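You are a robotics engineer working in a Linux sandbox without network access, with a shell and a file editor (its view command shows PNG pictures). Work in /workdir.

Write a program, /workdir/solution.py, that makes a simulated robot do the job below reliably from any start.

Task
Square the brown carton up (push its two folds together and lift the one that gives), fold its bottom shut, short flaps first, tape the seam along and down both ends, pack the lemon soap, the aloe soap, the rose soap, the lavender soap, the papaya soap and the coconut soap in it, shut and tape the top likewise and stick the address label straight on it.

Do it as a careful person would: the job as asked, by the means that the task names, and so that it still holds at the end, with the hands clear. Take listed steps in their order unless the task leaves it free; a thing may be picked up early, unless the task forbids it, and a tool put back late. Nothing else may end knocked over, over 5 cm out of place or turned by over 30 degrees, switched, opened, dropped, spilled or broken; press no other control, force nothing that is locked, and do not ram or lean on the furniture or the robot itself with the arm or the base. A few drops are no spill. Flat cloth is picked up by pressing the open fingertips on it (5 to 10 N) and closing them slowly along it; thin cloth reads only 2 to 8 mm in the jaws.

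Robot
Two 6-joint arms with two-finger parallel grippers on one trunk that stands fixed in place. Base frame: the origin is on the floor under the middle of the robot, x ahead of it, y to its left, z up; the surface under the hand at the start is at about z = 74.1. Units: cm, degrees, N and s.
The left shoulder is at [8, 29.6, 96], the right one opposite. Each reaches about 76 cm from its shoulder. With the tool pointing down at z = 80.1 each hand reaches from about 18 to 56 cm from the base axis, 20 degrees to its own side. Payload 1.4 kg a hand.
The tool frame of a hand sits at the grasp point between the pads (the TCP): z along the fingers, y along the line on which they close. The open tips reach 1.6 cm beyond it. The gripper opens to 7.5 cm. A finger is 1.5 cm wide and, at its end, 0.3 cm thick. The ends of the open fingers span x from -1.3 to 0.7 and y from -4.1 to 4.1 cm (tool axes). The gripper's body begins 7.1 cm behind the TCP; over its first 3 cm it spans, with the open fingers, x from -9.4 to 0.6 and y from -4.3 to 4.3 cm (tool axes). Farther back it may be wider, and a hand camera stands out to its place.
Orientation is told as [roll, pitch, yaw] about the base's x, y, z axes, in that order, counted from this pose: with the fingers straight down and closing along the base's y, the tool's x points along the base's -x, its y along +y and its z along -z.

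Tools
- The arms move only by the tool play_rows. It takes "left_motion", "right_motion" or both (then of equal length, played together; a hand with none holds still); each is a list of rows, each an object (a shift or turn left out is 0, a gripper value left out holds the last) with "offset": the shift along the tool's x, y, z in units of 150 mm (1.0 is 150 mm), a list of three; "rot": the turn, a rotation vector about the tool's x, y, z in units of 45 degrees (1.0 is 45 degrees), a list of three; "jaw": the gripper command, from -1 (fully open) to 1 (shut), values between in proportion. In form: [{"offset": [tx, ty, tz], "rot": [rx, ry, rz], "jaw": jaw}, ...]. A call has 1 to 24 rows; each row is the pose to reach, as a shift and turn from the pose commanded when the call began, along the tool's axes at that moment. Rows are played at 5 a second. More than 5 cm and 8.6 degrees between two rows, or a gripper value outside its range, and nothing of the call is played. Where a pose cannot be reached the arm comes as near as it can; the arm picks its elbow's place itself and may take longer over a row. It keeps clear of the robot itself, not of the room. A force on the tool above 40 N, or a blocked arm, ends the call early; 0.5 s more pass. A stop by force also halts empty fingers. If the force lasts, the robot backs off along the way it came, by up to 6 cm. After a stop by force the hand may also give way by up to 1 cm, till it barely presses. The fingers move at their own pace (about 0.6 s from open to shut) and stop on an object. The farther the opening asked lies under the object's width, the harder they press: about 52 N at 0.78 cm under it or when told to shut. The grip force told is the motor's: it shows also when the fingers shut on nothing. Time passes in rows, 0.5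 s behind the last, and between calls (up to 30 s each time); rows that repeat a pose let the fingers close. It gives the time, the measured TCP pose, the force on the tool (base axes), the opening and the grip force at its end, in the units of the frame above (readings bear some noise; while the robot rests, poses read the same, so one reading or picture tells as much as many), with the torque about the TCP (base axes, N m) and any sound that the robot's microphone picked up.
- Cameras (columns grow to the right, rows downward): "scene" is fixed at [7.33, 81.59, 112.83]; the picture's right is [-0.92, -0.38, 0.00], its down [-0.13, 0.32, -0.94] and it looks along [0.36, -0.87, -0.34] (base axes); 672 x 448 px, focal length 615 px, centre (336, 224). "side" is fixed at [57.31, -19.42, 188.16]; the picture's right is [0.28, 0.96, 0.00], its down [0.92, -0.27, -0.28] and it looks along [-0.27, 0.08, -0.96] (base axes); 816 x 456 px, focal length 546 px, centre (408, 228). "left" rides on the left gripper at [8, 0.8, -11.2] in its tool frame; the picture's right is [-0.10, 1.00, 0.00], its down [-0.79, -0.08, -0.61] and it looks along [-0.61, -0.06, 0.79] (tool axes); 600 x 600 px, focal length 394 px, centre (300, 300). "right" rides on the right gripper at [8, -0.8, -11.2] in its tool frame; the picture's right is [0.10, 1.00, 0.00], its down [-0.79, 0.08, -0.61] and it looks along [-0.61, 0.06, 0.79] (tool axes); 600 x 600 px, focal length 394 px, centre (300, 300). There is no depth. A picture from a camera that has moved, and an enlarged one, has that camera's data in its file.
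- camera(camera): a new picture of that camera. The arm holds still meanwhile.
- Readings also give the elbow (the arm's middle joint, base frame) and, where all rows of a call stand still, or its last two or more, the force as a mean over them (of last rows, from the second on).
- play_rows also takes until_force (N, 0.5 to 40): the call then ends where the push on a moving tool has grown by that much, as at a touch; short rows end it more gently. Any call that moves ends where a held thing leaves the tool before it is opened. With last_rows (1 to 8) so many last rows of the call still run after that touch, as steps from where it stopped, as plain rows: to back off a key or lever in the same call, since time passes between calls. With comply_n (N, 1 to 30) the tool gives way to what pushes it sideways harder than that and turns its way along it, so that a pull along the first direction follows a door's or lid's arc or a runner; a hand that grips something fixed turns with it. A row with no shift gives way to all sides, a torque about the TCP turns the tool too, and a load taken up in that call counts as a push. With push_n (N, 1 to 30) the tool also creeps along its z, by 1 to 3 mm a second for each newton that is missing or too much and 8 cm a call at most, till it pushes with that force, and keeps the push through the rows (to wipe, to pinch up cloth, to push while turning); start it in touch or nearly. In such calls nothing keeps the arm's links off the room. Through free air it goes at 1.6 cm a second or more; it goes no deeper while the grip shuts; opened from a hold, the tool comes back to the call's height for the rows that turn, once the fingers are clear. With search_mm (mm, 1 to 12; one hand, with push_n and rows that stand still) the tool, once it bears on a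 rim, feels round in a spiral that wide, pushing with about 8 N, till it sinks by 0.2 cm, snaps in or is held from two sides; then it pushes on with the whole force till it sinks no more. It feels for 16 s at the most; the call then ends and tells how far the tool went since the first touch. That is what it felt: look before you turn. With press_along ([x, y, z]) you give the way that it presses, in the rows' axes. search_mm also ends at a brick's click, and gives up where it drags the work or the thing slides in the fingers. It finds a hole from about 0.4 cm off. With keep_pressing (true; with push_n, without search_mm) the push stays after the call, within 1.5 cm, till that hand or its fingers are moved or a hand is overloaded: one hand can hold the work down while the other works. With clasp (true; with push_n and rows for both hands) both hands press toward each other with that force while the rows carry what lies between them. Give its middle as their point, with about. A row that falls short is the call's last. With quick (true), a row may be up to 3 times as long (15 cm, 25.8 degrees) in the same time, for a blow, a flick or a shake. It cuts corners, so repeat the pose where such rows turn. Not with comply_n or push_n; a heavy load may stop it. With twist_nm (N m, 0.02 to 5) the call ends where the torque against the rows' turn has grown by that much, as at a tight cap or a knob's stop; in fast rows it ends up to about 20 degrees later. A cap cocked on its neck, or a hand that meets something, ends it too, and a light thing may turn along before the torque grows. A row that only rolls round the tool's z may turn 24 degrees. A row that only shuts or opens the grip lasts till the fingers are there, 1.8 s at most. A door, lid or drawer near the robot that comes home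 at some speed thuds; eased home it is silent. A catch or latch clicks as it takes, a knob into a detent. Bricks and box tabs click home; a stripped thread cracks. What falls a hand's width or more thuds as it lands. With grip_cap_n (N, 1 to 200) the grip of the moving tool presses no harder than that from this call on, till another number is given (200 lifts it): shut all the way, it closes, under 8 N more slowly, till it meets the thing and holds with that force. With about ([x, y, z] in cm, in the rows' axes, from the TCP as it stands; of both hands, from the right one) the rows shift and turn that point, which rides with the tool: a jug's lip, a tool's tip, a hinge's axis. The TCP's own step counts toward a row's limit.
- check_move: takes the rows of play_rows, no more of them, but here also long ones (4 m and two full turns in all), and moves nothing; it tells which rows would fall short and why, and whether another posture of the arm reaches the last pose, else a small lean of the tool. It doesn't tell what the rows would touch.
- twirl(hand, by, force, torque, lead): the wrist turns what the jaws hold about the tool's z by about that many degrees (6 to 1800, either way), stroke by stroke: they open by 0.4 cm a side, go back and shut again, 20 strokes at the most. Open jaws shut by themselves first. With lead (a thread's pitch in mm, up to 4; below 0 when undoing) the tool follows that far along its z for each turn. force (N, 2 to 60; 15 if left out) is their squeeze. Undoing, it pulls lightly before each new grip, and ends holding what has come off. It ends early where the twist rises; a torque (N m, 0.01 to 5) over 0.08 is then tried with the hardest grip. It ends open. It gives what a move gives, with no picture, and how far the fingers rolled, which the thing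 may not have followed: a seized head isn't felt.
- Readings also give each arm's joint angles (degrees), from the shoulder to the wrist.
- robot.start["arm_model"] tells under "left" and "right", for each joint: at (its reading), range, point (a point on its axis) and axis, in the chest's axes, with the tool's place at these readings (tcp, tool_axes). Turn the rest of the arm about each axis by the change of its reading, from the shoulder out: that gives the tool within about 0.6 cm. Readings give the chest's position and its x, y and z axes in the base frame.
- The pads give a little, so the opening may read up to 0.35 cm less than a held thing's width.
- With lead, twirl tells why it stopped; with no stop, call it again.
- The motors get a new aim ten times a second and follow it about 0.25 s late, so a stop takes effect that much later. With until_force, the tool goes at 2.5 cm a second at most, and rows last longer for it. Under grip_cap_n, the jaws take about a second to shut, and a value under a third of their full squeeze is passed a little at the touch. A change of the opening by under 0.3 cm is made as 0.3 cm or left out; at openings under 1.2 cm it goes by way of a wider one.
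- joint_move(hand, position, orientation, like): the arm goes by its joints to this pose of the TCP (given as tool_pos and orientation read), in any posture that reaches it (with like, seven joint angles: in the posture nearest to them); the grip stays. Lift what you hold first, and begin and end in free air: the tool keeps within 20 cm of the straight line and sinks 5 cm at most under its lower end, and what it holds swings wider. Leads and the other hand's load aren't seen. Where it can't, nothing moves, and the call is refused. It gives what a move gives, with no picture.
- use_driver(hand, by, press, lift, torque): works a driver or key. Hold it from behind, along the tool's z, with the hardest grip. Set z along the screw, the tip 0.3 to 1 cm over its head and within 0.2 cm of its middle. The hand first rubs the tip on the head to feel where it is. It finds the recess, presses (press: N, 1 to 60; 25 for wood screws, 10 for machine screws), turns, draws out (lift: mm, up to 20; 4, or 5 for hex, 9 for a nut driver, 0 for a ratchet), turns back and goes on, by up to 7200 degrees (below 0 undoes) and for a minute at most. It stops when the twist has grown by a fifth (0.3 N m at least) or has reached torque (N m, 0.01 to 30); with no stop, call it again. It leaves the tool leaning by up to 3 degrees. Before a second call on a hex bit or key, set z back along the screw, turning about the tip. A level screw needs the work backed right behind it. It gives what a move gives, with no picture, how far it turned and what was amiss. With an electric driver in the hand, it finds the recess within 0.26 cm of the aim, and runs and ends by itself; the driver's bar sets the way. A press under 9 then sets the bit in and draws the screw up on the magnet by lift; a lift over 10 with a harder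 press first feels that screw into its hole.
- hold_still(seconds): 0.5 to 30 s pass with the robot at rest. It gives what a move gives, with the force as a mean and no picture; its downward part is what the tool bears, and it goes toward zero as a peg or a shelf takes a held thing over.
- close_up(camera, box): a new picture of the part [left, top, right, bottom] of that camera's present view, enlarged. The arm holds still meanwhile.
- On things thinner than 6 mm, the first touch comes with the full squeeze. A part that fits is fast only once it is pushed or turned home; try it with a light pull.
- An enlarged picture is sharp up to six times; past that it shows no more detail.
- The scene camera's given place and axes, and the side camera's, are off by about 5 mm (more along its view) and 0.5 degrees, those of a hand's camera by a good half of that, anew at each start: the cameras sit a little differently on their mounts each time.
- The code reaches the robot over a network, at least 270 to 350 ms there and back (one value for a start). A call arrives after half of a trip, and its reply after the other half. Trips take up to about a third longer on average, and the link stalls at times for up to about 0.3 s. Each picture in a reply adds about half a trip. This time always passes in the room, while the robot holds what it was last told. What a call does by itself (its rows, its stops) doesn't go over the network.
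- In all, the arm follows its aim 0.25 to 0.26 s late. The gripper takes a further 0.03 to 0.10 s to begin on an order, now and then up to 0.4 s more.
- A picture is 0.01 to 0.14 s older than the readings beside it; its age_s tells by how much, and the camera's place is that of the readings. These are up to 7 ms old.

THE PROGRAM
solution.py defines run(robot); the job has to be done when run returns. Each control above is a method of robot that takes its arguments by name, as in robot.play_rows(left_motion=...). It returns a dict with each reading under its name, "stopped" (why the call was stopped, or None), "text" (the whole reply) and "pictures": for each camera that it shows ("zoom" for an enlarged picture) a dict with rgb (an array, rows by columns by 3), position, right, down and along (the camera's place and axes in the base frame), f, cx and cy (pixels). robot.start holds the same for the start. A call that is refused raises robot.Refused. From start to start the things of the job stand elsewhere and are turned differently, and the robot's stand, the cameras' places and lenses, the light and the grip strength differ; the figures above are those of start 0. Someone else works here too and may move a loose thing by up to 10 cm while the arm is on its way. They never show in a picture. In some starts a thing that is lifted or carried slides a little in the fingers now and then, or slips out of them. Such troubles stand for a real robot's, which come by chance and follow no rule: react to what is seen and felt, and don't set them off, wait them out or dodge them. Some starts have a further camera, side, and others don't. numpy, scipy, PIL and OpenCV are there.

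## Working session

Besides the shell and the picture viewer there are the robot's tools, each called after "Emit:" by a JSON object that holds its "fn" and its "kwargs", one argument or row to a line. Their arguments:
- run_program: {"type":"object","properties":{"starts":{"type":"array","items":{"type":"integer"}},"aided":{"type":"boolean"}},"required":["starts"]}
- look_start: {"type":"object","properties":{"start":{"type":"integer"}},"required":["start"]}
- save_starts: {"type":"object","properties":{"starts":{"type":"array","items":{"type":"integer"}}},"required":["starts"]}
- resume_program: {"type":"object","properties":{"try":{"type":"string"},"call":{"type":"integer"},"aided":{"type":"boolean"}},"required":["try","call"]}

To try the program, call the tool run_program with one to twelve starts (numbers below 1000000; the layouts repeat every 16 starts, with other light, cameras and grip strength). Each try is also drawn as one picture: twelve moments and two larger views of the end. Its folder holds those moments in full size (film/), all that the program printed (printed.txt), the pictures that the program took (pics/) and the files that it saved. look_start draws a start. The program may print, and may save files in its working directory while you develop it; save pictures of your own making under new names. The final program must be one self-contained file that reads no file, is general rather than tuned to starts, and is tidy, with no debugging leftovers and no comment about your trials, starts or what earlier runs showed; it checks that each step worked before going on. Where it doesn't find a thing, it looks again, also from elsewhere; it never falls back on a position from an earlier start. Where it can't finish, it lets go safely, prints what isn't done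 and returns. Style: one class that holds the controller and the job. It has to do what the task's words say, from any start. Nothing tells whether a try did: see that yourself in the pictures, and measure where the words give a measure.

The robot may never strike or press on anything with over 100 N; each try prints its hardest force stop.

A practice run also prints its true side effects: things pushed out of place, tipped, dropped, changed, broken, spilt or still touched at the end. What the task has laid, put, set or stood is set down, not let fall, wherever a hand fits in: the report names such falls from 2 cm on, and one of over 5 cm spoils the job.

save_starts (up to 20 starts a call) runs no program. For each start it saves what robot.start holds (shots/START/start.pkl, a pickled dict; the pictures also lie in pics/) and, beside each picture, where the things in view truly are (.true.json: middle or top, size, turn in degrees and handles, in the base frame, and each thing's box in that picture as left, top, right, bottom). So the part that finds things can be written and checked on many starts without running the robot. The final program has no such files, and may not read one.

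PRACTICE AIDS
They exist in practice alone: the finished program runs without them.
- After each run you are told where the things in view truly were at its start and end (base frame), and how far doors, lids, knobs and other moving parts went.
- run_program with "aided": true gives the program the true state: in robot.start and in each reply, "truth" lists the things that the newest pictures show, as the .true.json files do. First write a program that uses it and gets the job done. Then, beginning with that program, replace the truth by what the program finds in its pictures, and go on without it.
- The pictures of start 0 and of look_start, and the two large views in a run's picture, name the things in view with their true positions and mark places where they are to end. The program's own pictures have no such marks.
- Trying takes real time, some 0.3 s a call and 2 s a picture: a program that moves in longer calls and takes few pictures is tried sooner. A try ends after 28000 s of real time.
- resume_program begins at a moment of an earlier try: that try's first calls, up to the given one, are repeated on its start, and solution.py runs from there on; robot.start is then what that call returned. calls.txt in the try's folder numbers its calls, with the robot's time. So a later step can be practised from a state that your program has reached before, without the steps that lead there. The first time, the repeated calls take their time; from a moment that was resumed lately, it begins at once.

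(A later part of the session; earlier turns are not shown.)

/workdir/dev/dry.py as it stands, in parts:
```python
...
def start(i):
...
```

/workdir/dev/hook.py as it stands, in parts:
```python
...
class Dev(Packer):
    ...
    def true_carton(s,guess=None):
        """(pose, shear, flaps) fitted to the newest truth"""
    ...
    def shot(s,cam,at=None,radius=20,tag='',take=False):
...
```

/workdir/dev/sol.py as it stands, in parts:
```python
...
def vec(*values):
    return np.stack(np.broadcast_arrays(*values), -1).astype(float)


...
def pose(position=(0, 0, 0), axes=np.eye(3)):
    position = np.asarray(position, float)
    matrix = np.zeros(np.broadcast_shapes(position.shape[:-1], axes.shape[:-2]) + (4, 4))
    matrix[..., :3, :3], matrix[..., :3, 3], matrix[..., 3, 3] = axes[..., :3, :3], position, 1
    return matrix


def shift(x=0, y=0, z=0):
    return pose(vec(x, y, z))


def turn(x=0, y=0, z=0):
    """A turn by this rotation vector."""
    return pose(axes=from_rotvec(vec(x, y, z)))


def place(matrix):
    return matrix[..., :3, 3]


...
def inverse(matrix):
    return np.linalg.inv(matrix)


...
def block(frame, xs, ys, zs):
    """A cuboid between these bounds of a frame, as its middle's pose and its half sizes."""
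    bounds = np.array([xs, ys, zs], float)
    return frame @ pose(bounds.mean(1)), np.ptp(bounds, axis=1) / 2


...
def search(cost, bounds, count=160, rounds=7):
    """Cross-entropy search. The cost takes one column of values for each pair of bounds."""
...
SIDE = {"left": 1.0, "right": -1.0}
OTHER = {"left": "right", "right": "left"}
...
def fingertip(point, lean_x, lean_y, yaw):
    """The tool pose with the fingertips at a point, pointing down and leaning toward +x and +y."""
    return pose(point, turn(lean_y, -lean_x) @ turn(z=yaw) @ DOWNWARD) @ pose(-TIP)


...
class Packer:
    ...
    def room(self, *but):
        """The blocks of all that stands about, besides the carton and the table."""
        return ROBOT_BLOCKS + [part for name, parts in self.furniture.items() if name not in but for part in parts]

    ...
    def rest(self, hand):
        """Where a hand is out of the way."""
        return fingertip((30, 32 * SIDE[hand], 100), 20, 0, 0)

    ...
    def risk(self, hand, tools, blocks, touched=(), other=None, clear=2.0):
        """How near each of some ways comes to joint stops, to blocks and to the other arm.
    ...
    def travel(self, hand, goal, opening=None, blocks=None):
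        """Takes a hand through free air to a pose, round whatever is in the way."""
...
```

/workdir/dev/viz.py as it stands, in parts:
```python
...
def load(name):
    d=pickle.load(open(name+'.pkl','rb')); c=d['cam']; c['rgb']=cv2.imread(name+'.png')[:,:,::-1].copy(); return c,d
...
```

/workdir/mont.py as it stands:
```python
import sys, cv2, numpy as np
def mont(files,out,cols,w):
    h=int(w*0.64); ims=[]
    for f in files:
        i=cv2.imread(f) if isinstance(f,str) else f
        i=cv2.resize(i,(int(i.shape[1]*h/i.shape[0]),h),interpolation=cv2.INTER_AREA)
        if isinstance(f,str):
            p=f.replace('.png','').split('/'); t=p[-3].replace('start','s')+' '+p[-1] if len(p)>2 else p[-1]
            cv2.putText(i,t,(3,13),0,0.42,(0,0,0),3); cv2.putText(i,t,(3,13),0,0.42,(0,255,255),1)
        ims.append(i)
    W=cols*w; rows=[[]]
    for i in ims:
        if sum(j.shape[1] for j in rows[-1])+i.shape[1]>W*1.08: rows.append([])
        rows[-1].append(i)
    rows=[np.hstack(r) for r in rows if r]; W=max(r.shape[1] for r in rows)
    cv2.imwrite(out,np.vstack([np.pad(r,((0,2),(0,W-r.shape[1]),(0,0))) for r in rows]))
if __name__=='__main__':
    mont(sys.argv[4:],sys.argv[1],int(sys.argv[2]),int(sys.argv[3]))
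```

```bash
cd /workdir && cat src/h_flaps.py src/i_tape.py src/j_turn.py src/k_soaps.py; cat dev/hook.py dev/steps.py build.py last.sh solution.py dev/dry.py
```

```text
    # Flaps

    def plan_pinch(self, hand, end, wall, cartons, shears, angles, other=None):
        """The best grip on a flap, in the flap's frame, for taking it through these states of the carton."""
        flaps = self.flaps.tolist()
        flaps[end][wall] = angles
        panels = carton_blocks(cartons, shears, flaps)
        del panels[end, wall]
        frames = cartons @ flap_frame(wall, end, angles, shears)

        def grasp(along, lean, flip):
            return shift(along, -BOARD / 2, 6.2) @ turn(y=180 + lean) @ turn(z=180 * (flip > 0))

        def cost(along, lean, flip):
            tools = frames @ grasp(along, lean, flip)
            above = frames[0] @ shift(z=5) @ grasp(along, lean, flip)
            return (self.risk(hand, tools, self.room(), list(panels.values()), other)
                    + self.risk(hand, above, self.room()) + np.abs(lean[:, 0]) / 60)

        values, risk = search(cost, [(3 - half_span(wall), half_span(wall) - 3), (-40, 40), (-1, 1)])
        self.log('pinch', wall, values, round(risk, 1))
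        return grasp(*values)

    def take_flap(self, hand, end, wall, grasp):
        frame = self.carton @ flap_frame(wall, end, self.flaps[end, wall], self.shear)
        self.travel(hand, frame @ shift(z=5) @ grasp, 6)
        self.move({hand: frame @ grasp}, step=1.5)
        self.settle({hand: frame @ grasp}, within=0.5, tries=1)
        return self.grip(hand, 0) > 0.12

    def leave_flap(self, hand):
        self.aim[hand] = self.at[hand]
        self.grip(hand, 4)
        self.move({hand: shift(z=2) @ self.aim[hand] @ shift(z=-5)})

    def share_out(self, walls):
        """Which hand takes which of two opposite walls."""
        leftward = [place(self.carton @ wall_frame(wall))[1] for wall in walls]
        return {"left": walls[np.argmax(leftward)], "right": walls[np.argmin(leftward)]}

    def plan_folds(self, end, walls, track, along=4):
        """The ways on which both hands bend two flaps in. The track's points lie inward and up from the creases."""
        inward, up = np.array(track, float).T
        flaps = self.flaps.tolist()
        for wall in walls.values():
            flaps[end][wall] = np.maximum(atan2d(inward, up) + 7, self.flaps[end, wall])
        share = np.linspace(0, 1, len(track))
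        ways, alongs = {}, (-along, along)
        for hand in ("right", "left"):
            panels = carton_blocks(self.carton, self.shear, flaps)
            touched = [panels.pop((end, wall)) for wall in walls.values()]
            crease = self.carton @ flap_frame(walls[hand], end, 0, self.shear)
            faces = (self.carton @ flap_frame(walls[hand], end, flaps[end][walls[hand]], self.shear))[:, :3, 1]
            middle = half_span(walls[hand] + 1)
            blocks = self.room() + list(panels.values())
            if not ways:
                blocks.append(block(crease, (-4, 4), (middle + 1, middle + 9), (0, 22)))
            reach = place(self.carton) - vec(6, 30 * SIDE[hand], 0)

            def way(along, *values):
                lean_x, lean_y, yaw = (mix(a, a + b, share) for a, b in zip(values[:3], values[3:]))
                return fingertip(apply(crease, vec(along, inward, up)), lean_x, lean_y, atan2d(reach[1], reach[0]) + yaw)

            def cost(*values):
                tools = way(*values)
                risk = self.risk(hand, tools, blocks, touched, ways.get(OTHER[hand], self.rest(OTHER[hand])), 1.5)
                glancing = np.maximum(0.35 - (tools[..., :3, 2] * faces).sum(-1), 0).max(-1)
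                return risk + 20 * glancing + norm(vec(*values[4:]))[:, 0] / 30 + np.abs(values[0][:, 0]) / 10

            values, risk = search(cost, [alongs] + [(-size, size) for size in (45, 45, 105, 25, 25, 15)])
            self.log('fold', hand, values, round(risk, 1))
            ways[hand], alongs = way(*values), (-values[0], -values[0])
        return ways

    def push(self, end, walls, ways):
        """Moves both hands along ways while they push as hard as the flaps will push back."""
        aims = {}
        for hand, wall in walls.items():
            crease = self.carton @ flap_frame(wall, end, 0, self.shear)
            _, inward, up = apply(inverse(crease) @ ways[hand], TIP).T
            angle = atan2d(inward, up) + 5
            force = np.interp(angle, [20, 40, 150], [0, 1.6, 3]) * half_span(wall) / np.hypot(inward, up)
            aims[hand] = pressing(hand, ways[hand], vec(0, force * cosd(angle), -force * sind(angle)) @ crease[:3, :3].T)
        return self.move(aims, step=1.2)

    def crease_short_flaps(self, end, hold=15):
        self.opening.update(left=0, right=0)
        walls = self.share_out((LEFT, RIGHT))
        track = [(1, 10), (1, 6), (3.5, 5), (5, 2.5), (5, 0), (4.5, -2), (3.5, -3.5), (2, -4.5)]
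        ways = self.plan_folds(end, walls, track)
        for hand in ("right", "left"):
            self.travel(hand, ways[hand][0])
        self.push(end, walls, ways)
        self.shot('scene', tag='bent')
        self.wait(hold)
        self.move({hand: [*way[:3:-1], shift(z=9) @ way[3]] for hand, way in ways.items()})
        self.flaps[end, [LEFT, RIGHT]] = 80
        self.wait(1)
        self.shot('side', tag='free', take=True)

    def bend_flap(self, hand, end, wall, angle, hold=3):
        self.opening[hand] = 0
        first = self.flaps[end, wall]
        grasp = self.plan_pinch(hand, end, wall, self.carton, self.shear, np.linspace(first, angle, 5))
        self.take_flap(hand, end, wall, grasp)
        self.move({hand: self.carton @ flap_frame(wall, end, np.linspace(first, angle, 13), self.shear) @ grasp}, bend=7.5)
        self.shot('scene', tag='bent')
        self.wait(hold)
        self.flaps[end, wall] = 0.57 * angle
        self.move({hand: self.carton @ flap_frame(wall, end, np.linspace(angle, 0.57 * angle, 6), self.shear) @ grasp})
        self.leave_flap(hand)
        self.shot('side', tag='free', take=True)

    def crease_long_flaps(self, end, hold=10):
        self.opening.update(left=0, right=0)
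        walls = self.share_out((FRONT, BACK))
        ways = self.plan_folds(end, walls, [(1, 10), (1, 6), (3.5, 5), (5, 2.5), (5.5, 0)], 6)
        self.travel("left", ways["left"][0])
        self.travel("right", ways["right"][0])
        self.push(end, walls, ways)
        self.shot('scene', tag='bent')
        self.wait(hold)
        self.move({hand: shift(z=8) @ way[3] for hand, way in ways.items()})
        self.flaps[end, [FRONT, BACK]] = 55
        self.shot('side', tag='free', take=True)

    def seam(self, end):
        """A frame in the middle of the shut flaps' outside: x along the seam to the left, z up."""
        frame = self.carton @ turn(y=180 * (end == BOTTOM)) @ shift(z=HALF_HEIGHT + BOARD)
        return frame @ turn(z=180 * (frame[1, 0] < 0))

    def hold_flaps(self, end, along=4, lean=45, force=15):
        """The open left hand presses both long flaps down."""
        seam = self.seam(end)
        tool = seam @ fingertip((along, 0, 0.5), -lean, 0, 180)
        self.travel("left", shift(z=7) @ tool, WIDE_OPEN)
        self.settle({"left": shift(z=7) @ tool})
        self.move({"left": [shift(z=3) @ tool, pressing("left", tool, -force * Z)]}, step=1.2)
        self.flaps[end] = 90
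        return tool
    # The tape gun

    def take_gun(self, grasp):
        tool = self.gun @ grasp
        self.travel("right", shift(z=8) @ tool, 6)
        self.move({"right": tool}, step=1.5)
        self.settle({"right": tool})
        self.grip("right", 0)
        self.grasp = grasp
        self.load["right"] = np.c_[apply(inverse(grasp), GUN_BALLS[:, :3]), GUN_BALLS[:, 3]]
        del self.furniture["gun"]

    def bearing(self, guns, force=(0, 0, 0)):
        """The commands that hold the gun at these poses while its roller presses with a force."""
        tools = guns @ self.grasp
        lifted = pressing("right", tools, GUN_WEIGHT * Z, apply(inverse(self.grasp), ROLL - vec(1, 1, 0)))
        pressed = pressing("right", tools, force, apply(inverse(self.grasp), ROLLER))
        return arm_chain("right", sum(sign * arm_joints("right", poses)[0] for sign, poses in ((1, lifted), (1, pressed), (-1, tools))))[0]

    def lay_gun(self, gun):
        self.move({"right": self.bearing(shift(z=2.5) @ gun)})
        self.move({"right": [self.bearing(gun), gun @ self.grasp]}, step=0.8)
        self.gun = self.at["right"] @ inverse(self.grasp)
        self.aim["right"] = self.at["right"]
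        self.grip("right", 6)
        self.move({"right": shift(z=8) @ self.aim["right"]})
        self.load["right"] = NO_BALLS
        self.furniture["gun"] = gun_blocks(self.gun)

    def turn_gun(self, goal):
        self.take_gun(gun_grasp(2, 15))
        self.move({"right": self.bearing(shift(z=2.5) @ self.gun)}, step=1.2)
        self.lay_gun(goal)

    @staticmethod
    def rolling(seam, along, up, slope):
        """The gun's pose with the roller's axis at a place of the seam's plane and the handle at a slope."""
        return seam @ shift(along, 0, up) @ turn(y=180 - np.asarray(slope)) @ turn(x=-90) @ pose(-ROLLER)
    # Turning the taped carton over

    def plan_clasp(self, cartons):
        """Each hand's pose on its end wall, in the carton's frame, for carrying it through these poses."""
        panels = list(carton_blocks(cartons, 90, self.flaps).values())
        grasps = {}
        for hand, wall in self.share_out((LEFT, RIGHT)).items():
            def grasp(phase, lean, flip):
                return (wall_frame(wall) @ shift(0, -BOARD - 0.2, 1) @ turn(y=phase) @ turn(x=lean - 90)
                        @ turn(z=180 * (flip > 0)) @ pose(-TIP))

            def cost(*values):
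                return self.risk(hand, cartons @ grasp(*values), self.room() + [self.top()], panels,
                                 self.rest(OTHER[hand])) + np.abs(values[1][:, 0] - 45) / 30

            values, risk = search(cost, [(-180, 180), (15, 65), (-1, 1)])
            self.log('clasp', hand, values, round(risk, 1))
            grasps[hand] = grasp(*values)
        return grasps

    def on_table(self, centre, axes):
        """The pose in which the carton, turned so, touches the table with its bulk over a point."""
        corners = vec(*np.meshgrid((-1, 1), (-1, 1), (-1, 1))).reshape(8, 3)
        points = np.concatenate([apply(middle, corners * half) for middle, half in
                                 carton_blocks(pose(axes=axes), self.shear, self.flaps).values()])
        low, high = points.min(0), points.max(0)
        return pose((*(centre[:2] - (low + high)[:2] / 2), self.table - low[2]), axes)

    def roll_over(self, angle, centre, yaw, force=7):
        """Both hands clasp the carton by its ends, roll it about its length and set it down."""
        first = apply(self.carton, FLAP / 2 * Z)
        swivel = wrap(yaw - heading(self.carton), 180)
        cartons = np.array([self.on_table(mix(first, vec(*centre, 0), share),
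                                          turn(z=swivel * share) @ self.carton @ turn(x=angle * share))
                            for share in np.linspace(0, 1, 10)])
        cartons = np.array([cartons[0], *(shift(z=2.5) @ cartons), cartons[-1]])
        self.opening.update(left=0, right=0)
        grasps = self.plan_clasp(cartons)
        inward = {hand: (cartons @ wall_frame(wall))[:, :3, 1] for hand, wall in self.share_out((LEFT, RIGHT)).items()}

        def beside(index, gap):
            return {hand: pose(-gap * inward[hand][index]) @ cartons[index] @ grasps[hand] for hand in SIDE}

        for hand, tool in beside(0, 3).items():
            self.travel(hand, tool)
        self.move(beside(0, 1.2))
        self.settle(beside(0, 1.2))
        self.shot('scene', tag='beside')
        aims = {hand: pressing(hand, cartons @ grasps[hand], force * inward[hand]) for hand in SIDE}
        self.move({hand: way[0] for hand, way in aims.items()}, step=0.7)
        self.shot('scene', tag='clasp')
        self.move({hand: way[1:6] for hand, way in aims.items()}, step=1.5, bend=4)
        self.shot('scene', tag='half')
        self.move({hand: way[6:-1] for hand, way in aims.items()}, step=1.5, bend=4)
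        self.shot('scene', tag='over')
        self.move({hand: shift(z=-0.7) @ way[-1] for hand, way in aims.items()}, step=0.7)
        self.move(beside(-1, 3), step=1)
        self.carton = cartons[-1]
        self.shot('scene', tag='free', take=True)
    # Soaps

    def plan_carry(self, name, goal, blocks):
        """The best grip on a soap for taking it to a goal, the tool's pose there, and their risk."""
        soap, half = self.furniture[name][0]
        board = block(soap, (-20, 20), (-20, 20), (-9, -half[2]))

        def ends(along, lean, side, flip, pitch, roll, turned):
            grasp = turn(z=180 * (flip > 0)) @ fingertip(vec(along, 0, 1 - half[2] + np.abs(lean) / 60), lean, 0, 0)
            tilted = goal @ shift(z=half[0] * np.abs(sind(pitch)) + half[1] * np.abs(sind(roll))) @ turn(roll, pitch)
            return soap @ turn(x=side) @ grasp, tilted @ turn(z=180 * (turned > 0)) @ grasp

        def cost(*values):
            pick, put = ends(*values)
            lifts = shift(z=np.array([0, 7]))
            sizes = np.abs(vec(*values))[:, 0]
            return (self.risk("left", lifts @ pick, self.room(*SOAPS) + self.panels(), [board] + self.room(name), clear=1.5)
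                    + self.risk("left", lifts @ put, blocks, clear=1.5) + (sizes / [4, 25, 10, 99, 9, 14, 99]).__pow__(2).sum(-1))

        bounds = [(-size, size) for size in (half[0] - 1.5, 42, 15, 1, 15, 12, 1)]
        values, risk = search(cost, bounds, 300)
        self.log('carry', name, values, round(risk, 1))
        return *ends(*values), risk

    def pack(self, name, slot):
        soap, half = self.furniture[name][0]
        floor = self.carton @ turn(z=180 * (self.carton[1, 0] < 0)) @ shift(z=BOARD - HALF_HEIGHT)
        row, column = divmod(slot, 2)
        along = (half[0] + 1.2 - LENGTH / 2, 3 * half[0] + 1.9 - LENGTH / 2, 1.5 - half[0])[row]
        goal = floor @ shift(along, (half[1] + 0.9) * (2 * column - 1), half[2] * (1, 1, 3)[row])
        self.opening["left"] = 2 * half[1]
        pick, put, risk = self.plan_carry(name, goal, self.room(*SOAPS) + self.panels())
        self.travel("left", shift(z=7) @ pick, WIDE_OPEN)
        self.settle({"left": shift(z=7) @ pick}, tries=1)
        self.move({"left": shift(z=-7) @ self.aim["left"]}, step=1.5)
        self.settle({"left": pick}, tries=1)
        self.grip("left", 0)
        del self.furniture[name]
        self.move({"left": shift(z=7) @ pick})
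        self.load["left"] = np.c_[apply(inverse(pick) @ soap, vec([-2, 2], 0, 0)), [2.8, 2.8]]
        self.travel("left", shift(z=7) @ put)
        self.settle({"left": shift(z=7) @ put}, tries=1)
        self.shot('left')
        self.move({"left": shift(z=-7) @ self.aim["left"]}, step=1.2)
        self.settle({"left": put}, tries=1)
        self.shot('scene')
        self.grip("left", 2 * half[1] + 0.8)
        self.load["left"] = NO_BALLS
        self.move({"left": shift(z=7) @ put})
        self.shot('left', take=True)
"""dev subclass: logging, truth, resume"""
import os, sys, pickle, time, re, types
exec(open('/workdir/build.py').read())
from sol import *
import sol
np.set_printoptions(precision=1, suppress=True, linewidth=200, legacy='1.25')
WN=['front','left','back','right']
class Dev(Packer):
    def __init__(s, robot, resume=None):
        s.n=0; s.truth={}; s.fresh={}; s.logf=open('log.txt','w'); s.dry=getattr(robot,'start').get('dry',False); s.cpu=time.process_time()
        for d in ('st','im'): os.makedirs(d,exist_ok=True)
        super().__init__(robot)
        s.cams={c:{k:(v if k!='rgb' else v.shape) for k,v in p.items()} for c,p in robot.start.get('pictures',{}).items()}
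        if resume:
            d=pickle.load(open(f'/workdir/runs/{resume[0]}/st/{resume[1]}.pkl','rb'))
            if 'cmd' in d: d=dict(aim=d['cmd'],table=d['mem']['zt'],cams=d['mem']['cams'],truth=d['truth'],at=d['at'],width=d['width'],opening={h:(w if w>.5 else 0) for h,w in d['width'].items()})
            s.__dict__.update(d); s.n=resume[1]
            s.opening={h:min(w,7.5) for h,w in s.opening.items()}
            if not s.dry: s.read(robot.start)
    def log(s,*a):
        print(*a,file=sys.stdout if s.dry else s.logf,flush=True)
    def read(s,r):
        super().read(r)
        if r.get('truth'):
            s.fresh={t['name']:t for t in r['truth']}; s.truth.update(s.fresh)
    def save(s):
        pickle.dump({k:v for k,v in s.__dict__.items() if k not in('robot','logf','dry','cpu','last','log')},open(f'st/{s.n}.pkl','wb'))
    def where(s):
        f=sys._getframe(2); o=[]
        while f and len(o)<2:
            if f.f_code.co_name not in('call','play','move','<module>','<listcomp>','<dictcomp>'): o.append(f'{f.f_code.co_name}')
            f=f.f_back
        return '<'.join(o)
    def call(s,name,**kw):
        s.save(); r=super().call(name,**kw); s.n+=1; s.last=r
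        if name not in('play_rows','camera','close_up'): s.log(f'#{s.n}',name,s.extra(r))
        return r
    def extra(s,r):
        return ' '.join(l for l in r['text'].split('\n') if not l.startswith(('left_','right_','chest','clock','left joints','right joints','stops so')))[:150]
    def play(s,paths,**kw):
        for h,p in paths.items():
            q,m=arm_joints(h,np.array(p))
            if m.min()<2: s.log('  !! margin',h,round(m.min(),1),q[m.argmin()])
        ok=super().play(paths,**kw); r=s.last
        if s.dry: s.at=dict(s.aim)
        o=f"#{s.n} t{r.get('clock',0):.0f} {s.where()}"
        for h in paths:
            o+=f" |{h[0].upper()} {place(s.at[h])}"+(f" q{arm_joints(h,s.at[h])[0].round()}" if s.dry else f" e{place(s.at[h])-place(s.aim[h])} F{s.force[h].round().astype(int)} w{s.width[h]:.1f}")
        s.log(re.sub(r'\[ +','[',re.sub(r' +',' ',o)),s.extra(r)); s.save()
        return ok
    def true_carton(s,guess=None):
        """(pose, shear, flaps) fitted to the newest truth"""
        T=s.fresh; flaps=s.flaps.copy(); shear=s.shear; P={}
        for n,t in T.items():
            w=n.split()
            if n=='brown carton': P[FRONT]=t['centre']
            elif n.endswith(' wall'): P[WN.index(w[2])]=t['centre']; shear=180-t['now'] if w[2]=='back' else t['now']
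            elif n.endswith(' flap'): k=(int(w[3]=='top'),WN.index(w[2])); P[k]=t['centre']; flaps[k]=t['now']
        M=carton_blocks(pose(),shear,flaps)
        if len(P)<3: return s.carton,shear,flaps
        a=np.array([place(M[k][0]) for k in P]); b=np.array(list(P.values()))
        R=Rotation.align_vectors(b-b.mean(0),a-a.mean(0))[0].as_matrix()
        return pose(b.mean(0)-R@a.mean(0),R),shear,flaps
    def describe(s,C,shear,flaps,known=None):
        f=lambda e:' '.join(f'{flaps[e][w]:.0f}' if known is None or f"brown carton {WN[w]} {('bottom','top')[e]} flap" in known else '?' for w in range(4))
        return f"C{place(C)} u{heading(C):.0f} z{C[2,:3]*57.3} sh{shear:.0f} bot[{f(0)}] top[{f(1)}]"
    def keep(s,p,cam,tag):
        name=f'im/{s.n:03d}_{cam}_{tag}'
        cv2.imwrite(name+'.png',p['rgb'][:,:,::-1])
        pickle.dump(dict(cam={k:v for k,v in p.items() if k!='rgb' and np.size(v)<100},truth=s.fresh,at=dict(s.at),width=dict(s.width),carton=s.true_carton() if s.fresh else None),open(name+'.pkl','wb'))
    def shot(s,cam,at=None,radius=20,tag='',take=False):
        if s.dry: s.n+=1; return
        if cam in SIDE or radius is None: p=s.call('camera',camera=cam)['pictures'][cam]
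        else:
            at=place(s.carton)+3*Z if at is None else at
            c=s.cams[cam]; d=np.asarray(at)-c['position']; z=d@c['along']
            u=c['cx']+c['f']*(d@c['right'])/z; v=c['cy']+c['f']*(d@c['down'])/z
            H,W=c['rgb'][:2]; h=min(c['f']*radius/z,H/2); w=h*W/H
            u=np.clip(u,w,W-w); v=np.clip(v,h,H-h)
            p=s.call('close_up',camera=cam,box=[int(u-w),int(v-h),int(u+w),int(v+h)])['pictures']['zoom']
        s.keep(p,cam,tag)
        if s.fresh:
            st=s.true_carton(); g=s.fresh.get('red tape gun')
            if take: s.carton,s.shear,s.flaps=st
            s.log(f'#{s.n} shot {cam} {tag}:',s.describe(*st,s.fresh) if st[0] is not None else '',f"G{g['centre']} y{g['yaw']} t{g['tilt']}" if g and g['tilt']>1 else '',*[f"{n}{t['centre']}{t.get('size','')}" for n,t in s.fresh.items() if 'tape' in n and 'gun' not in n])
        s.save(); return p
    def true_gun(s):
        g=s.truth['red tape gun']
        if len(s.load['right'])==0: return pose(g['handles'][0],turn(z=g['yaw']))
        G=s.at['right']@inverse(s.grasp)
        if s.dry: return G
        G=pose(g['handles'][0],G)
        def res(w):
            T=G@turn(*w)
            return np.r_[(apply(T,(9.3,1.8,0))-g['centre'])/.05,(np.degrees(np.arccos(T[2,2]))-g['tilt'])/.3,wrap(heading(T)-g['yaw'])*norm(T[:2,0])/.3,w/10]
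        return G@turn(*least_squares(res,np.zeros(3)).x)
    def furnish(s,start):
        import glob,json
        T={t['name']:t for f in glob.glob(f'/workdir/shots/{start%16}/pics/*.true.json') for t in json.load(open(f))['things']}
        fr=lambda n,d=0:pose((*T[n]['centre'][:2],s.table),turn(z=T[n]['yaw']+d))
        s.furniture['soaps']=[block(fr('soap board'),(-9.8,9.8),(-15.4,15.4),(0,4.3))]
        s.furniture['feeder']=[block(fr('address label',90),(-5.7,9),(-5,5),(0,8.7))]
        s.furniture['leaflet']=[block(fr('brown carton',90)@shift(24,-8)@turn(y=25),(0,3),(-22,22),(0,29))]
        s.gun=s.gun0=s.true_gun(); s.furniture['gun']=gun_blocks(s.gun)
from base import *
TIP=vec(-0.3,0,1.6)
def front(s):
    c=s.truth['brown carton']
    return pose((c['centre'][0],c['centre'][1],s.mem['zt']),rot(Z,c['yaw']+90))
def square(s,hold=7,shift=9):
    s.mem['zt']=s.truth['brown carton']['foot_top_z'][0]
    F=front(s)
    def tip(h,p,roll,f=(0,0,0)):
        A=rot(X,roll)@rot(Y,-10)@DOWNWARD
        return pressing(h,F@pose(vec(*p)-A@TIP,A),F[:3,:3]@vec(*f),TIP)
    mid=apply(F,(0,-8,6))
    s.move(left=[tip('left',(0,12.8,12),-20),tip('left',(0,12.8,2.5),-28)],right=[tip('right',(0,-28.6,12),-8),tip('right',(0,-28.6,2.5),-8)],jaw={'left':0,'right':0})
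    s.move(left=tip('left',(0,12.8,-.3),-28,(0,0,-4)),right=tip('right',(0,-28.6,-.3),-8,(0,0,-3)),step=.5)
    s.move(left=[tip('left',(0,11.3,0),-28,(0,-f,-6)) for f in (4,24)],right=[tip('right',(0,-27.5,0),-8,(0,f,-2)) for f in (4,24)],step=.8,turn=3)
    s.move(right=[tip('right',(0,-27.3,3),r,(0,24,0)) for r in (-12,10,-8)],step=.8,turn=2.5)
    def at(t):
        I=lambda a,b: np.interp(t,a,b)
        sh=I([50,95],[0,shift]); f=I([15,35,50,90,115],[24,9,5,3.5,5])
        r=I([45,90],[16,13.5])
        return (tip('left',(0,I([20,60,115],[11.3,11.4,12.2])-sh,I([35,50],[0,1.2])),I([70,112],[-28,-52]),(0,-f,I([20,45],[-6,0]))),
                tip('right',(0,-11.5-sh-r*cosd(t),r*sind(t)+I([60,120],[-.7,.6])),I([25,90],[-8,22]),(0,f,I([20,90,115],[0,0,-3]))))
    def arc(a,b,**k):
        l,r=zip(*[at(t) for t in np.linspace(a,b,int((b-a)/5)+2)]); s.move(left=l,right=r,**k)
    s.shot('scene',mid,18,'pop')
    arc(12,115,step=1.5); s.shot('scene',mid,18,'115')
    def over(t,f,down):
        return tip('right',(0,-11-shift-13.5*cosd(t)-.5*sind(t),0.4+13.5*sind(t)-.5*cosd(t)),22,(0,f,-down))
    s.move(right=over(117,3,7),step=1)
    s.move(left=[tip('left',(0,17-shift,3.5),-52),tip('left',(0,28-shift,13),-30)],step=3)
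    s.move(right=[over(125,2.5,9),over(137,2,10)],step=1)
    s.wait(hold); s.shot('scene',mid,18,'held')
    s.move(right=[over(130,2,6),over(115,1,2),over(100,0,0),over(80,0,0)],step=1.5)
    s.shot('scene',mid,18,'free')
def tool_at(p,z,y):
    z=unit(z); y=unit(y-(y@z)*z)
    return pose(p,np.c_[np.cross(y,z),y,z])
def stand(s,B0,goal,az,slant=18,a=38):
    zt=s.mem['zt']
    G=tool_at((3,8.2,-10.8),vec(-sind(a),0,cosd(a)),Y)
    def held(B,bend): return B@turn_about((0,8,-5),X,bend)@G
    g=held(B0,slant)
    s.swing(left=shifted(g@pose((0,0,-6)),(0,0,6)),right=pose((30,-32,zt+22),tool_axes(0,10)),jaw={'left':7.5})
    s.move(left=[shifted(g@pose((0,0,-6)),(0,0,-1.7)),shifted(g,(0,0,-1.7))],step=1.5)
    s.shot('scene',B0[:3,3],22,'at')
    s.move(left=g,step=.6,rest=3,jaw={'left':0})
    s.shot('scene',B0[:3,3],22,'grip')
    B1=pose((*goal,zt+13.1),rot(Z,az)@rot(Y,180))
    y0=atan2d(B0[1,0],B0[0,0]); y1=y0+wrap(az+180-y0)
    def at(t,k,clear):
        A=rot(Z,y0+k*(y1-y0)-90)@rot(Y,t)@np.c_[Y,Z,X]
        return pose((*(B0[:2,3]+min(1,t/50)*(B1[:2,3]-B0[:2,3])),zt+8.3*cosd(t)+13.1*sind(t)+clear),A)
    s.move(left=[held(at(t,(t/78)**2,min(1.5,t/10)),np.interp(t,[0,78],[slant,12])) for t in np.linspace(6,78,13)])
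    s.shot('scene',B1[:3,3],22,'hang')
    s.move(left=[held(at(t,1,0),90-t) for t in (78,84,90)],step=.7,rest=1)
    s.shot('scene',B1[:3,3],22,'down')
    s.grip(left=4)
    s.move(left=shifted(s.cmd['left']@pose((0,0,-4)),(0,0,4)))
    s.shot('scene',B1[:3,3],22,'free')
def finger(h,S,p,lx,ly,yaw,f=None):
    """tip at p in frame S, fingers leaning lx toward +x and ly toward +y, hand yawed"""
    A=from_rotvec((ly,-lx,0))@rot(Z,yaw)@DOWNWARD
    T=S@pose(vec(*p)-A@TIP,A)
    return T if f is None else pressing(h,T,S[:3,:3]@vec(*f),TIP)
"""build.py : concatenates src/*.py into dev/sol.py"""
import glob
parts=[open(f).read().rstrip('\n') for f in sorted(glob.glob('/workdir/src/[a-z]_*.py'))]
out=parts[0]
for p in parts[1:]: out+=('\n\n' if p.startswith('    ') else '\n\n\n')+p
open('/workdir/dev/sol.py','w').write(out+'\n')
#!/bin/bash
# last.sh COLS W [glob] : print logs of the newest run (all its starts), montage its shots into tmp/m.png
n=$(ls /workdir/runs | tail -1 | cut -d_ -f1)
for d in /workdir/runs/${n}_*; do echo $d; sed -E 's/ [a-z]+f=-?0(\.[0-9])?\b//g; s/ kw=[0-9.]+//' $d/log.txt | cut -c1-${CUT:-230} | grep -E "${G:-.}"; grep -A30 Traceback $d/printed.txt | tail -5; done
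python3 /workdir/mont.py /workdir/tmp/m.png ${1:-3} ${2:-600} /workdir/runs/${n}_*/im/*${3}*.png
import sys; sys.path.insert(0,'/workdir/dev'); sys.dont_write_bytecode=True
def run(robot):
    import exp, shutil, traceback
    shutil.copy('/workdir/dev/exp.py','exp_copy.py')
    exp.run(robot)
"""dry.py START : run exp.py against a fake robot (commands are reached exactly); prints the log"""
import sys, os, json, glob, pickle, time, numpy as np
sys.path.insert(0,'/workdir/dev'); sys.dont_write_bytecode=True
os.makedirs('/workdir/tmp/dry',exist_ok=True); os.chdir('/workdir/tmp/dry')
from hook import *
def start(i):
    i%=16
    st=pickle.load(open(f'/workdir/shots/{i}/start.pkl','rb')); T={}
    for f in glob.glob(f'/workdir/shots/{i}/pics/*.true.json'):
        for t in json.load(open(f))['things']: T[t['name']]=t
    l=T['address label']; yaw=l['yaw']+90
    T['red tape gun']=dict(name='red tape gun',yaw=yaw,tilt=0,centre=[0,0,0],handles=[apply(pose(l['centre'],turn(z=yaw)),(-11.2,12,-4.6)).tolist()])
    st['truth']=list(T.values()); st['dry']=True
    class R:
        start=st
        def __getattr__(s,n): return lambda **k: dict(text='',stopped=None)
    return R()
if __name__=='__main__':
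    import exp
    for a in sys.argv[1:]:
        t=time.time(); exp.run(start(int(a))); print('start',a,'took',round(time.time()-t,1))
```

```bash
cd /workdir && cat runs/052_start9/log.txt | head -20; echo ----; cat runs/051_start9/log.txt | tail -30
```

```text
#245 t514 travel<run |R [33.9 -10.2 102.3] e[-0.1 -0.2 -0.1] F[-2 0 -1] w0.0 
#246 t515 settle<run |R [34. -10. 102.4] e[-0.1 -0.3 -0.1] F[-2 0 0] w0.0 
#247 t518 travel<run |L [31.4 3.6 99.8] e[-0.1 0.6 -0.1] F[-2 1 -2] w0.0 
#248 shot scene : C[33.8 -4.2 87.1] u91 z[  0.    0.  -57.3] sh90 bot[90 94 89 90] top[? 0 ? ?] 
LABEL [-0.1 -0.9  6.4] 8.0 44 [ 2.6 10.2]
#249 shot left : C[33.8 -4.2 87.1] u91 z[  0.    0.  -57.3] sh90 bot[90 94 89 90] top[? 0 ? ?] 
LABEL [-0.1 -0.9  6.4] 8.0 44 [ 2.6 10.2]
#250 t521 run<run |R [34.2 -10.1 98.8] e[0. 0. 0.4] F[1 0 0] w0.0 
#251 shot scene : C[33.8 -4.2 87.1] u91 z[ -0.   -0.  -57.3] sh90 bot[90 94 89 90] top[? ? ? 0] 
LABEL [ 0.3 -0.9  3.3] 9.0 37 [-0.   6.6]
#252 t524 run<run |R [34.5 -11.4 94.5] e[0. 0.1 0.4] F[-1 0 1] w0.0 
#253 shot scene : C[33.8 -4.1 87.1] u91 z[ -0.   -0.  -57.3] sh90 bot[90 94 89 90] top[? ? ? 0] 
LABEL [-0.2 -1.   1.1] 9.0 2 [-0.   2.3]
#254 shot left : C[33.8 -4.1 87.1] u91 z[ -0.   -0.  -57.3] sh90 bot[90 94 89 90] top[? ? ? 0] 
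LABEL [-0.2 -1.   1.1] 9.0 2 [-0.   2.3]
#255 t528 run<run |L [32. -1.2 94.2] e[0.5 -0.6 2.3] F[1 1 10] w0.0 
#256 shot scene : C[33.8 -4.1 87.1] u91 z[ -0.    0.  -57.3] sh90 bot[90 94 89 90] top[? ? ? 0] 
LABEL [-0.2 -1.   1.1] 9.0 5 [-0.1  2.3]
#257 t532 run<run |L [32.9 -5.2 94.3] e[0.5 -0.6 2.6] F[0 0 8] w0.0 
#258 shot scene : C[33.8 -4.1 87.1] u91 z[ -0.   -0.1 -57.3] sh90 bot[90 94 89 90] top[? ? ? 0] 
----
#224 t481 travel<run |L [29.7 31.7 101.5] e[0.5 -0.3 0. ] F[0 0 1] w0.0 
#225 t485 travel<run |R [42.6 -53.9 92.4] e[0.1 0.2 0.2] F[-3 1 -1] w3.0 
#226 shot right : C[37.  -6.  87.1] u101 z[ -0.1  -0.2 -57.3] sh90 bot[? 94 ? ?] top[? 0 ? ?] 
#227 shot scene : C[37.  -6.  87.1] u101 z[ -0.1  -0.2 -57.3] sh90 bot[? 94 ? ?] top[? 0 ? ?] 
[26.1  0.  -0.3] 1.3329007597690952
#228 t491 travel<run |R [37.1 -54.2 85.4] e[0.2 -0.2 0.4] F[1 0 0] w3.0 
#229 t492 settle<run |R [36.8 -54. 85. ] e[0.2 -0.1 0.3] F[-1 0 0] w3.0 
#230 shot right : C[37.  -6.  87.1] u101 z[ -0.1  -0.2 -57.3] sh90 bot[? 94 ? ?] top[? 0 ? ?] 
#231 shot scene : C[37.  -6.  87.1] u101 z[ -0.1  -0.2 -57.3] sh90 bot[? 94 ? ?] top[? 0 ? ?] 
#232 t495 run<run |R [40.2 -53.7 83.5] e[-0.3 0.2 0.2] F[-1 1 1] w3.0 
#233 t496 settle<run |R [40.4 -53.8 83.3] e[-0.3 0.2 0.2] F[0 1 1] w3.0 
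#234 shot right : C[37.  -6.  87.1] u101 z[ -0.1  -0.2 -57.3] sh90 bot[? 94 ? ?] top[? 0 ? ?] 
#235 shot scene : C[37.  -6.  87.1] u101 z[ -0.1  -0.2 -57.3] sh90 bot[? 94 ? ?] top[? 0 ? ?] 
LABEL [46.1, -53.9, 82.6] -87.0 0 [7.6, 11.4, 0.0] [82.6, 82.7]
#236 t500 grip<run |R [40.8 -54. 84.5] e[0.1 0.1 1.4] F[-3 1 3] w0.0 
#237 shot scene : C[37.  -6.  87.1] u101 z[ -0.1  -0.2 -57.3] sh90 bot[? 94 ? ?] top[? 0 ? ?] 
LABEL [46.3, -54.0, 83.5] -88.0 0 [7.6, 11.4, 0.0] [82.6, 84.4]
#238 t502 run<run |R [37.9 -53.8 83.8] e[0.2 0.2 -0.2] F[1 -1 -1] w0.0 
#239 shot scene : C[37.  -6.  87.1] u101 z[ -0.1  -0.2 -57.3] sh90 bot[? 94 ? ?] top[? 0 ? ?] 
LABEL [42.9, -53.8, 83.8] -89.0 36 [7.6, 11.4, 0.0] [81.6, 86.1]
#240 t506 run<run |R [33.9 -54.2 87.8] e[0.2 -0.2 -0.3] F[1 -2 -2] w0.0 
#241 shot scene : C[37.  -6.  87.1] u101 z[ -0.1  -0.2 -57.3] sh90 bot[? 94 ? ?] top[? 0 ? ?] 
LABEL [39.2, -54.2, 85.1] -90.0 26 [7.6, 11.4, 0.0] [82.6, 87.6]
#242 t509 run<run |R [33.8 -53.9 95.4] e[0. 0.2 -0.7] F[0 0 -2] w0.0 
#243 shot scene : C[37.  -6.  87.1] u101 z[ -0.1  -0.2 -57.3] sh90 bot[? 94 ? ?] top[? 0 ? ?] 
LABEL [38.2, -53.8, 91.6] -90.0 41 [7.6, 11.4, 0.0] [87.9, 95.3]
#244 shot right : C[37.  -6.  87.1] u101 z[ -0.1  -0.2 -57.3] sh90 bot[? 94 ? ?] top[? 0 ? ?] 
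```

```bash
cd /workdir
cat > dev/exp.py <<'E'
from hook import *
import json
def run(robot):
    s=Dev(robot)
    st=int(re.search(r'start(\d+)',os.getcwd()).group(1)) if 'start' in os.getcwd() else 9
    c=s.truth['brown carton']; s.table=c['foot_top_z'][0]
    s.carton,s.shear,s.flaps=s.true_carton()
    s.furniture['all']=[block(pose(),(0,100),(-100,100),(0,s.table+9))]
    s.furniture['leaflet']=[block(pose((*c['centre'][:2],s.table),turn(z=c['yaw']+90))@shift(21,-8)@turn(y=20),(0,30),(-25,25),(0,29))]
    rng=np.random.default_rng(1)
    pickle.dump({k:v for k,v in robot.start.items()},open('start.pkl','wb'))
    for h in ('left','right'):
        p=robot.start['pictures'][h]
        M=inverse(s.at[h])@pose(p['position'],np.c_[p['right'],p['down'],p['along']]) if h=='left' else MR
        if h=='left':
            p=robot.start['pictures']['right']; MR=inverse(s.at['right'])@pose(p['position'],np.c_[p['right'],p['down'],p['along']])
        s.travel(OTHER[h],s.rest(OTHER[h]))
        n=0
        while n<26:
            T=fingertip((rng.uniform(22,48),SIDE[h]*rng.uniform(-10,45),s.table+rng.uniform(14,40)),rng.uniform(-15,60),-SIDE[h]*rng.uniform(-20,50),rng.uniform(-130,130))
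            C=T@M; d=C[:3,2]
            if d[2]>-.4: continue
            hit=place(C)+d*(s.table-C[2,3])/d[2]
            if not(38<hit[0]<75 and -30<hit[1]<35): continue
            if s.risk(h,T[None],s.room(),clear=3)>0: continue
            s.travel(h,T); s.shot(h); n+=1
            if not s.dry: pickle.dump({k:v for k,v in s.last.items() if k!='pictures'},open(f'im/{s.n:03d}_reply.pk','wb'))
    s.travel('right',s.rest('right'))
    for cam in ('scene','side'):
        if cam in s.cams: s.shot(cam,vec(50,0,s.table),35)
E
python3 dev/dry.py 9 | tail -3
```

```text
#108 t0 travel<run |R [35.6 -17.5 105.5] q[49. -13. 119. 42. 133. -67.] 
#110 t0 travel<run |R [29.2 -32. 101.4] q[-5. -17. 111. 66. 88. -5.] 
start 9 took 1.1
```

Emit:
{"fn": "run_program", "kwargs": {
  "starts": [9,2],
  "aided": true
}}

```text
start 9: the program ran to its end; ended at 213 s after 112 calls; force stops 0; side effects: none; picture: runs/053_start9/film.png
truly, at the start (base frame, cm): brown carton middle [39.3, -3.3, 74.2], turned -87.0 degrees; lemon soap middle [47.9, 20.5, 76.7], turned 42.0 degrees; brown carton inside top [34.9, -3.5, 82.4], turned -87.0 degrees; aloe soap middle [54.1, 26.2, 76.7], turned 42.0 degrees; rose soap middle [40.7, 28.4, 76.7], turned 42.0 degrees; lavender soap middle [46.9, 34.0, 76.7], turned 42.0 degrees; papaya soap middle [33.5, 36.3, 76.7], turned 42.0 degrees; coconut soap middle [39.7, 41.9, 76.7], turned 42.0 degrees; address label middle [46.0, -53.9, 82.6], turned -87.0 degrees; brown carton left bottom flap middle [30.4, -0.7, 74.9], turned to 0.0 degrees (shut 90.0, open 0.0); brown carton front bottom flap middle [30.2, -3.7, 74.2], turned to 0.0 degrees (shut 90.0, open 0.0); soap board middle [44.2, 30.8, 74.6], turned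 42.0 degrees; brown carton left wall middle [39.2, -0.2, 74.9], turned to 2.0 degrees (shut 90.0, open 0.0); brown carton back bottom flap middle [31.1, -19.7, 75.2], turned to 0.0 degrees (shut 90.0, open 0.0); brown carton left top flap middle [47.9, 0.2, 74.9], turned to 0.0 degrees (shut 90.0, open 0.0); brown carton back wall middle [40.2, -19.2, 75.2], turned to 178.0 degrees (shut 90.0, open 0.0)
truly, at the end (base frame, cm): brown carton middle [39.3, -3.3, 74.2], turned -87.0 degrees; lemon soap middle [47.9, 20.5, 76.7], turned 42.0 degrees; brown carton inside top [34.9, -3.5, 82.4], turned -87.0 degrees; aloe soap middle [54.1, 26.2, 76.7], turned 42.0 degrees; rose soap middle [40.7, 28.4, 76.7], turned 42.0 degrees; lavender soap middle [46.9, 34.0, 76.7], turned 42.0 degrees; papaya soap middle [33.5, 36.3, 76.7], turned 42.0 degrees; coconut soap middle [39.7, 41.9, 76.7], turned 42.0 degrees; address label middle [46.0, -53.9, 82.6], turned -87.0 degrees; brown carton right bottom flap middle [31.6, -22.7, 74.5], turned to -0.0 degrees (shut 90.0, open 0.0); brown carton back bottom flap middle [31.1, -19.7, 75.2], turned to 0.0 degrees (shut 90.0, open 0.0); red tape gun middle [43.6, -40.0, 78.0], turned 3.0 degrees; brown carton right wall middle [40.3, -22.3, 74.5], turned to 2.0 degrees (shut 90.0, open 0.0); brown carton back wall middle [40.2, -19.2, 75.2], turned to 178.0 degrees (shut 90.0, open 0.0); soap board middle [44.2, 30.8, 74.6], turned 42.0 degrees; packing tool board middle [44.2, -47.6, 74.6], turned -87.0 degrees
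truly, parts that move: brown carton left bottom flap turns from 90 (shut) to 0 (open) degrees: 0 at the start, 0 to 0 on the way, 0 at the end; brown carton front bottom flap turns from 90 (shut) to 0 (open) degrees: 0 at the start, 0 to 0 on the way, 0 at the end; brown carton left wall turns from 90 (shut) to 0 (open) degrees: 2 at the start, 2 to 2 on the way, 2 at the end; brown carton back bottom flap turns from 90 (shut) to 0 (open) degrees: 0 at the start, 0 to 0 on the way, 0 at the end; brown carton left top flap turns from 90 (shut) to 0 (open) degrees: 0 at the start, 0 to 0 on the way, 0 at the end; brown carton back wall turns from 90 (shut) to 0 (open) degrees: 178 at the start, 178 to 178 on the way, 178 at the end; brown carton right bottom flap turns from 90 (shut) to 0 (open) degrees: -0 at the start, -0 to -0 on the way, -0 at the end; brown carton right wall turns from 90 (shut) to 0 (open) degrees: 2 at the start, 2 to 2 on the way, 2 at the end

start 2: the program ran to its end; ended at 194 s after 112 calls; force stops 0; side effects: none; picture: runs/053_start2/film.png
truly, at the start (base frame, cm): brown carton middle [36.7, 3.7, 75.1], turned -76.0 degrees; lemon soap middle [55.4, 43.3, 77.6], turned 154.0 degrees; brown carton inside top [32.4, 2.5, 83.3], turned -76.0 degrees; aloe soap middle [47.7, 47.1, 77.6], turned 154.0 degrees; rose soap middle [51.0, 34.2, 77.6], turned 154.0 degrees; lavender soap middle [43.3, 38.0, 77.6], turned 154.0 degrees; papaya soap middle [46.5, 25.2, 77.6], turned 154.0 degrees; coconut soap middle [38.8, 28.9, 77.6], turned 154.0 degrees; address label middle [41.7, -47.0, 83.6], turned -92.0 degrees; brown carton left bottom flap middle [27.5, 4.4, 75.8], turned to 0.0 degrees (shut 90.0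, open 0.0); brown carton front bottom flap middle [27.9, 1.4, 75.1], turned to 0.0 degrees (shut 90.0, open 0.0); brown carton left wall middle [36.0, 6.6, 75.8], turned to 2.0 degrees (shut 90.0, open 0.0); brown carton back bottom flap middle [31.8, -14.1, 76.1], turned to 0.0 degrees (shut 90.0, open 0.0); brown carton back wall middle [40.7, -11.8, 76.1], turned to 178.0 degrees (shut 90.0, open 0.0); brown carton right bottom flap middle [33.0, -16.9, 75.4], turned to -0.0 degrees (shut 90.0, open 0.0); brown carton left top flap middle [44.5, 8.7, 75.8], turned to 0.0 degrees (shut 90.0, open 0.0)
truly, at the end (base frame, cm): lemon soap middle [55.4, 43.3, 77.6], turned 154.0 degrees; brown carton inside top [32.4, 2.5, 83.3], turned -76.0 degrees; aloe soap middle [47.7, 47.1, 77.6], turned 154.0 degrees; rose soap middle [51.0, 34.2, 77.6], turned 154.0 degrees; lavender soap middle [43.3, 38.0, 77.6], turned 154.0 degrees; papaya soap middle [46.5, 25.2, 77.6], turned 154.0 degrees; coconut soap middle [38.8, 28.9, 77.6], turned 154.0 degrees; address label middle [41.7, -47.0, 83.6], turned -92.0 degrees; red tape gun middle [40.5, -33.0, 78.9], turned -2.0 degrees; packing tool board middle [40.4, -40.5, 75.5], turned -92.0 degrees; brown carton right bottom flap middle [33.0, -16.9, 75.4], turned to -0.0 degrees (shut 90.0, open 0.0); label feeder middle [44.3, -47.0, 79.8], turned -92.0 degrees; brown carton back bottom flap middle [31.8, -14.1, 76.1], turned to 0.0 degrees (shut 90.0, open 0.0); soap board middle [47.4, 36.7, 75.5], turned 154.0 degrees; brown carton right wall middle [41.4, -14.8, 75.4], turned to 2.0 degrees (shut 90.0, open 0.0); brown carton back wall middle [40.7, -11.8, 76.1], turned to 178.0 degrees (shut 90.0, open 0.0)
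truly, parts that move: brown carton left bottom flap turns from 90 (shut) to 0 (open) degrees: 0 at the start, 0 to 0 on the way, 0 at the end; brown carton front bottom flap turns from 90 (shut) to 0 (open) degrees: 0 at the start, 0 to 0 on the way, 0 at the end; brown carton left wall turns from 90 (shut) to 0 (open) degrees: 2 at the start, 2 to 2 on the way, 2 at the end; brown carton back bottom flap turns from 90 (shut) to 0 (open) degrees: 0 at the start, 0 to 0 on the way, 0 at the end; brown carton back wall turns from 90 (shut) to 0 (open) degrees: 178 at the start, 178 to 178 on the way, 178 at the end; brown carton right bottom flap turns from 90 (shut) to 0 (open) degrees: -0 at the start, -0 to -0 on the way, -0 at the end; brown carton left top flap turns from 90 (shut) to 0 (open) degrees: 0 at the start, 0 to 0 on the way, 0 at the end; brown carton right wall turns from 90 (shut) to 0 (open) degrees: 2 at the start, 2 to 2 on the way, 2 at the end
```

```bash
cd /workdir && python3 mont.py tmp/m.png 8 240 $(ls runs/053_start9/im/*left*.png | head -8) $(ls runs/053_start9/im/*right*.png | head -8) $(ls runs/053_start2/im/*left*.png | head -8) $(ls runs/053_start2/im/*right*.png | head -8); python3 -c "
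import pickle,glob
d=pickle.load(open(sorted(glob.glob('runs/053_start9/im/*left*.pkl'))[0],'rb')); print(d['cam'])
d=pickle.load(open(sorted(glob.glob('runs/053_start9/im/*reply.pk'))[0],'rb')); print({k:v for k,v in d.items() if k!='truth' and k!='text'})
import cv2; print(cv2.__version__, hasattr(cv2,'SIFT_create'), hasattr(cv2,'createLineSegmentDetector'))"
```

```text
{'position': array([ 19.52,  35.48, 106.21]), 'right': array([0.4555, 0.8351, 0.3082]), 'down': array([ 0.4661, -0.5187,  0.7166]), 'along': array([ 0.7583, -0.1828, -0.6256]), 'f': 394.4, 'cx': 300.0, 'cy': 300.0, 'age_s': 0.032}
{'stopped': None, 'taken': ''}
4.12.0 True True
```

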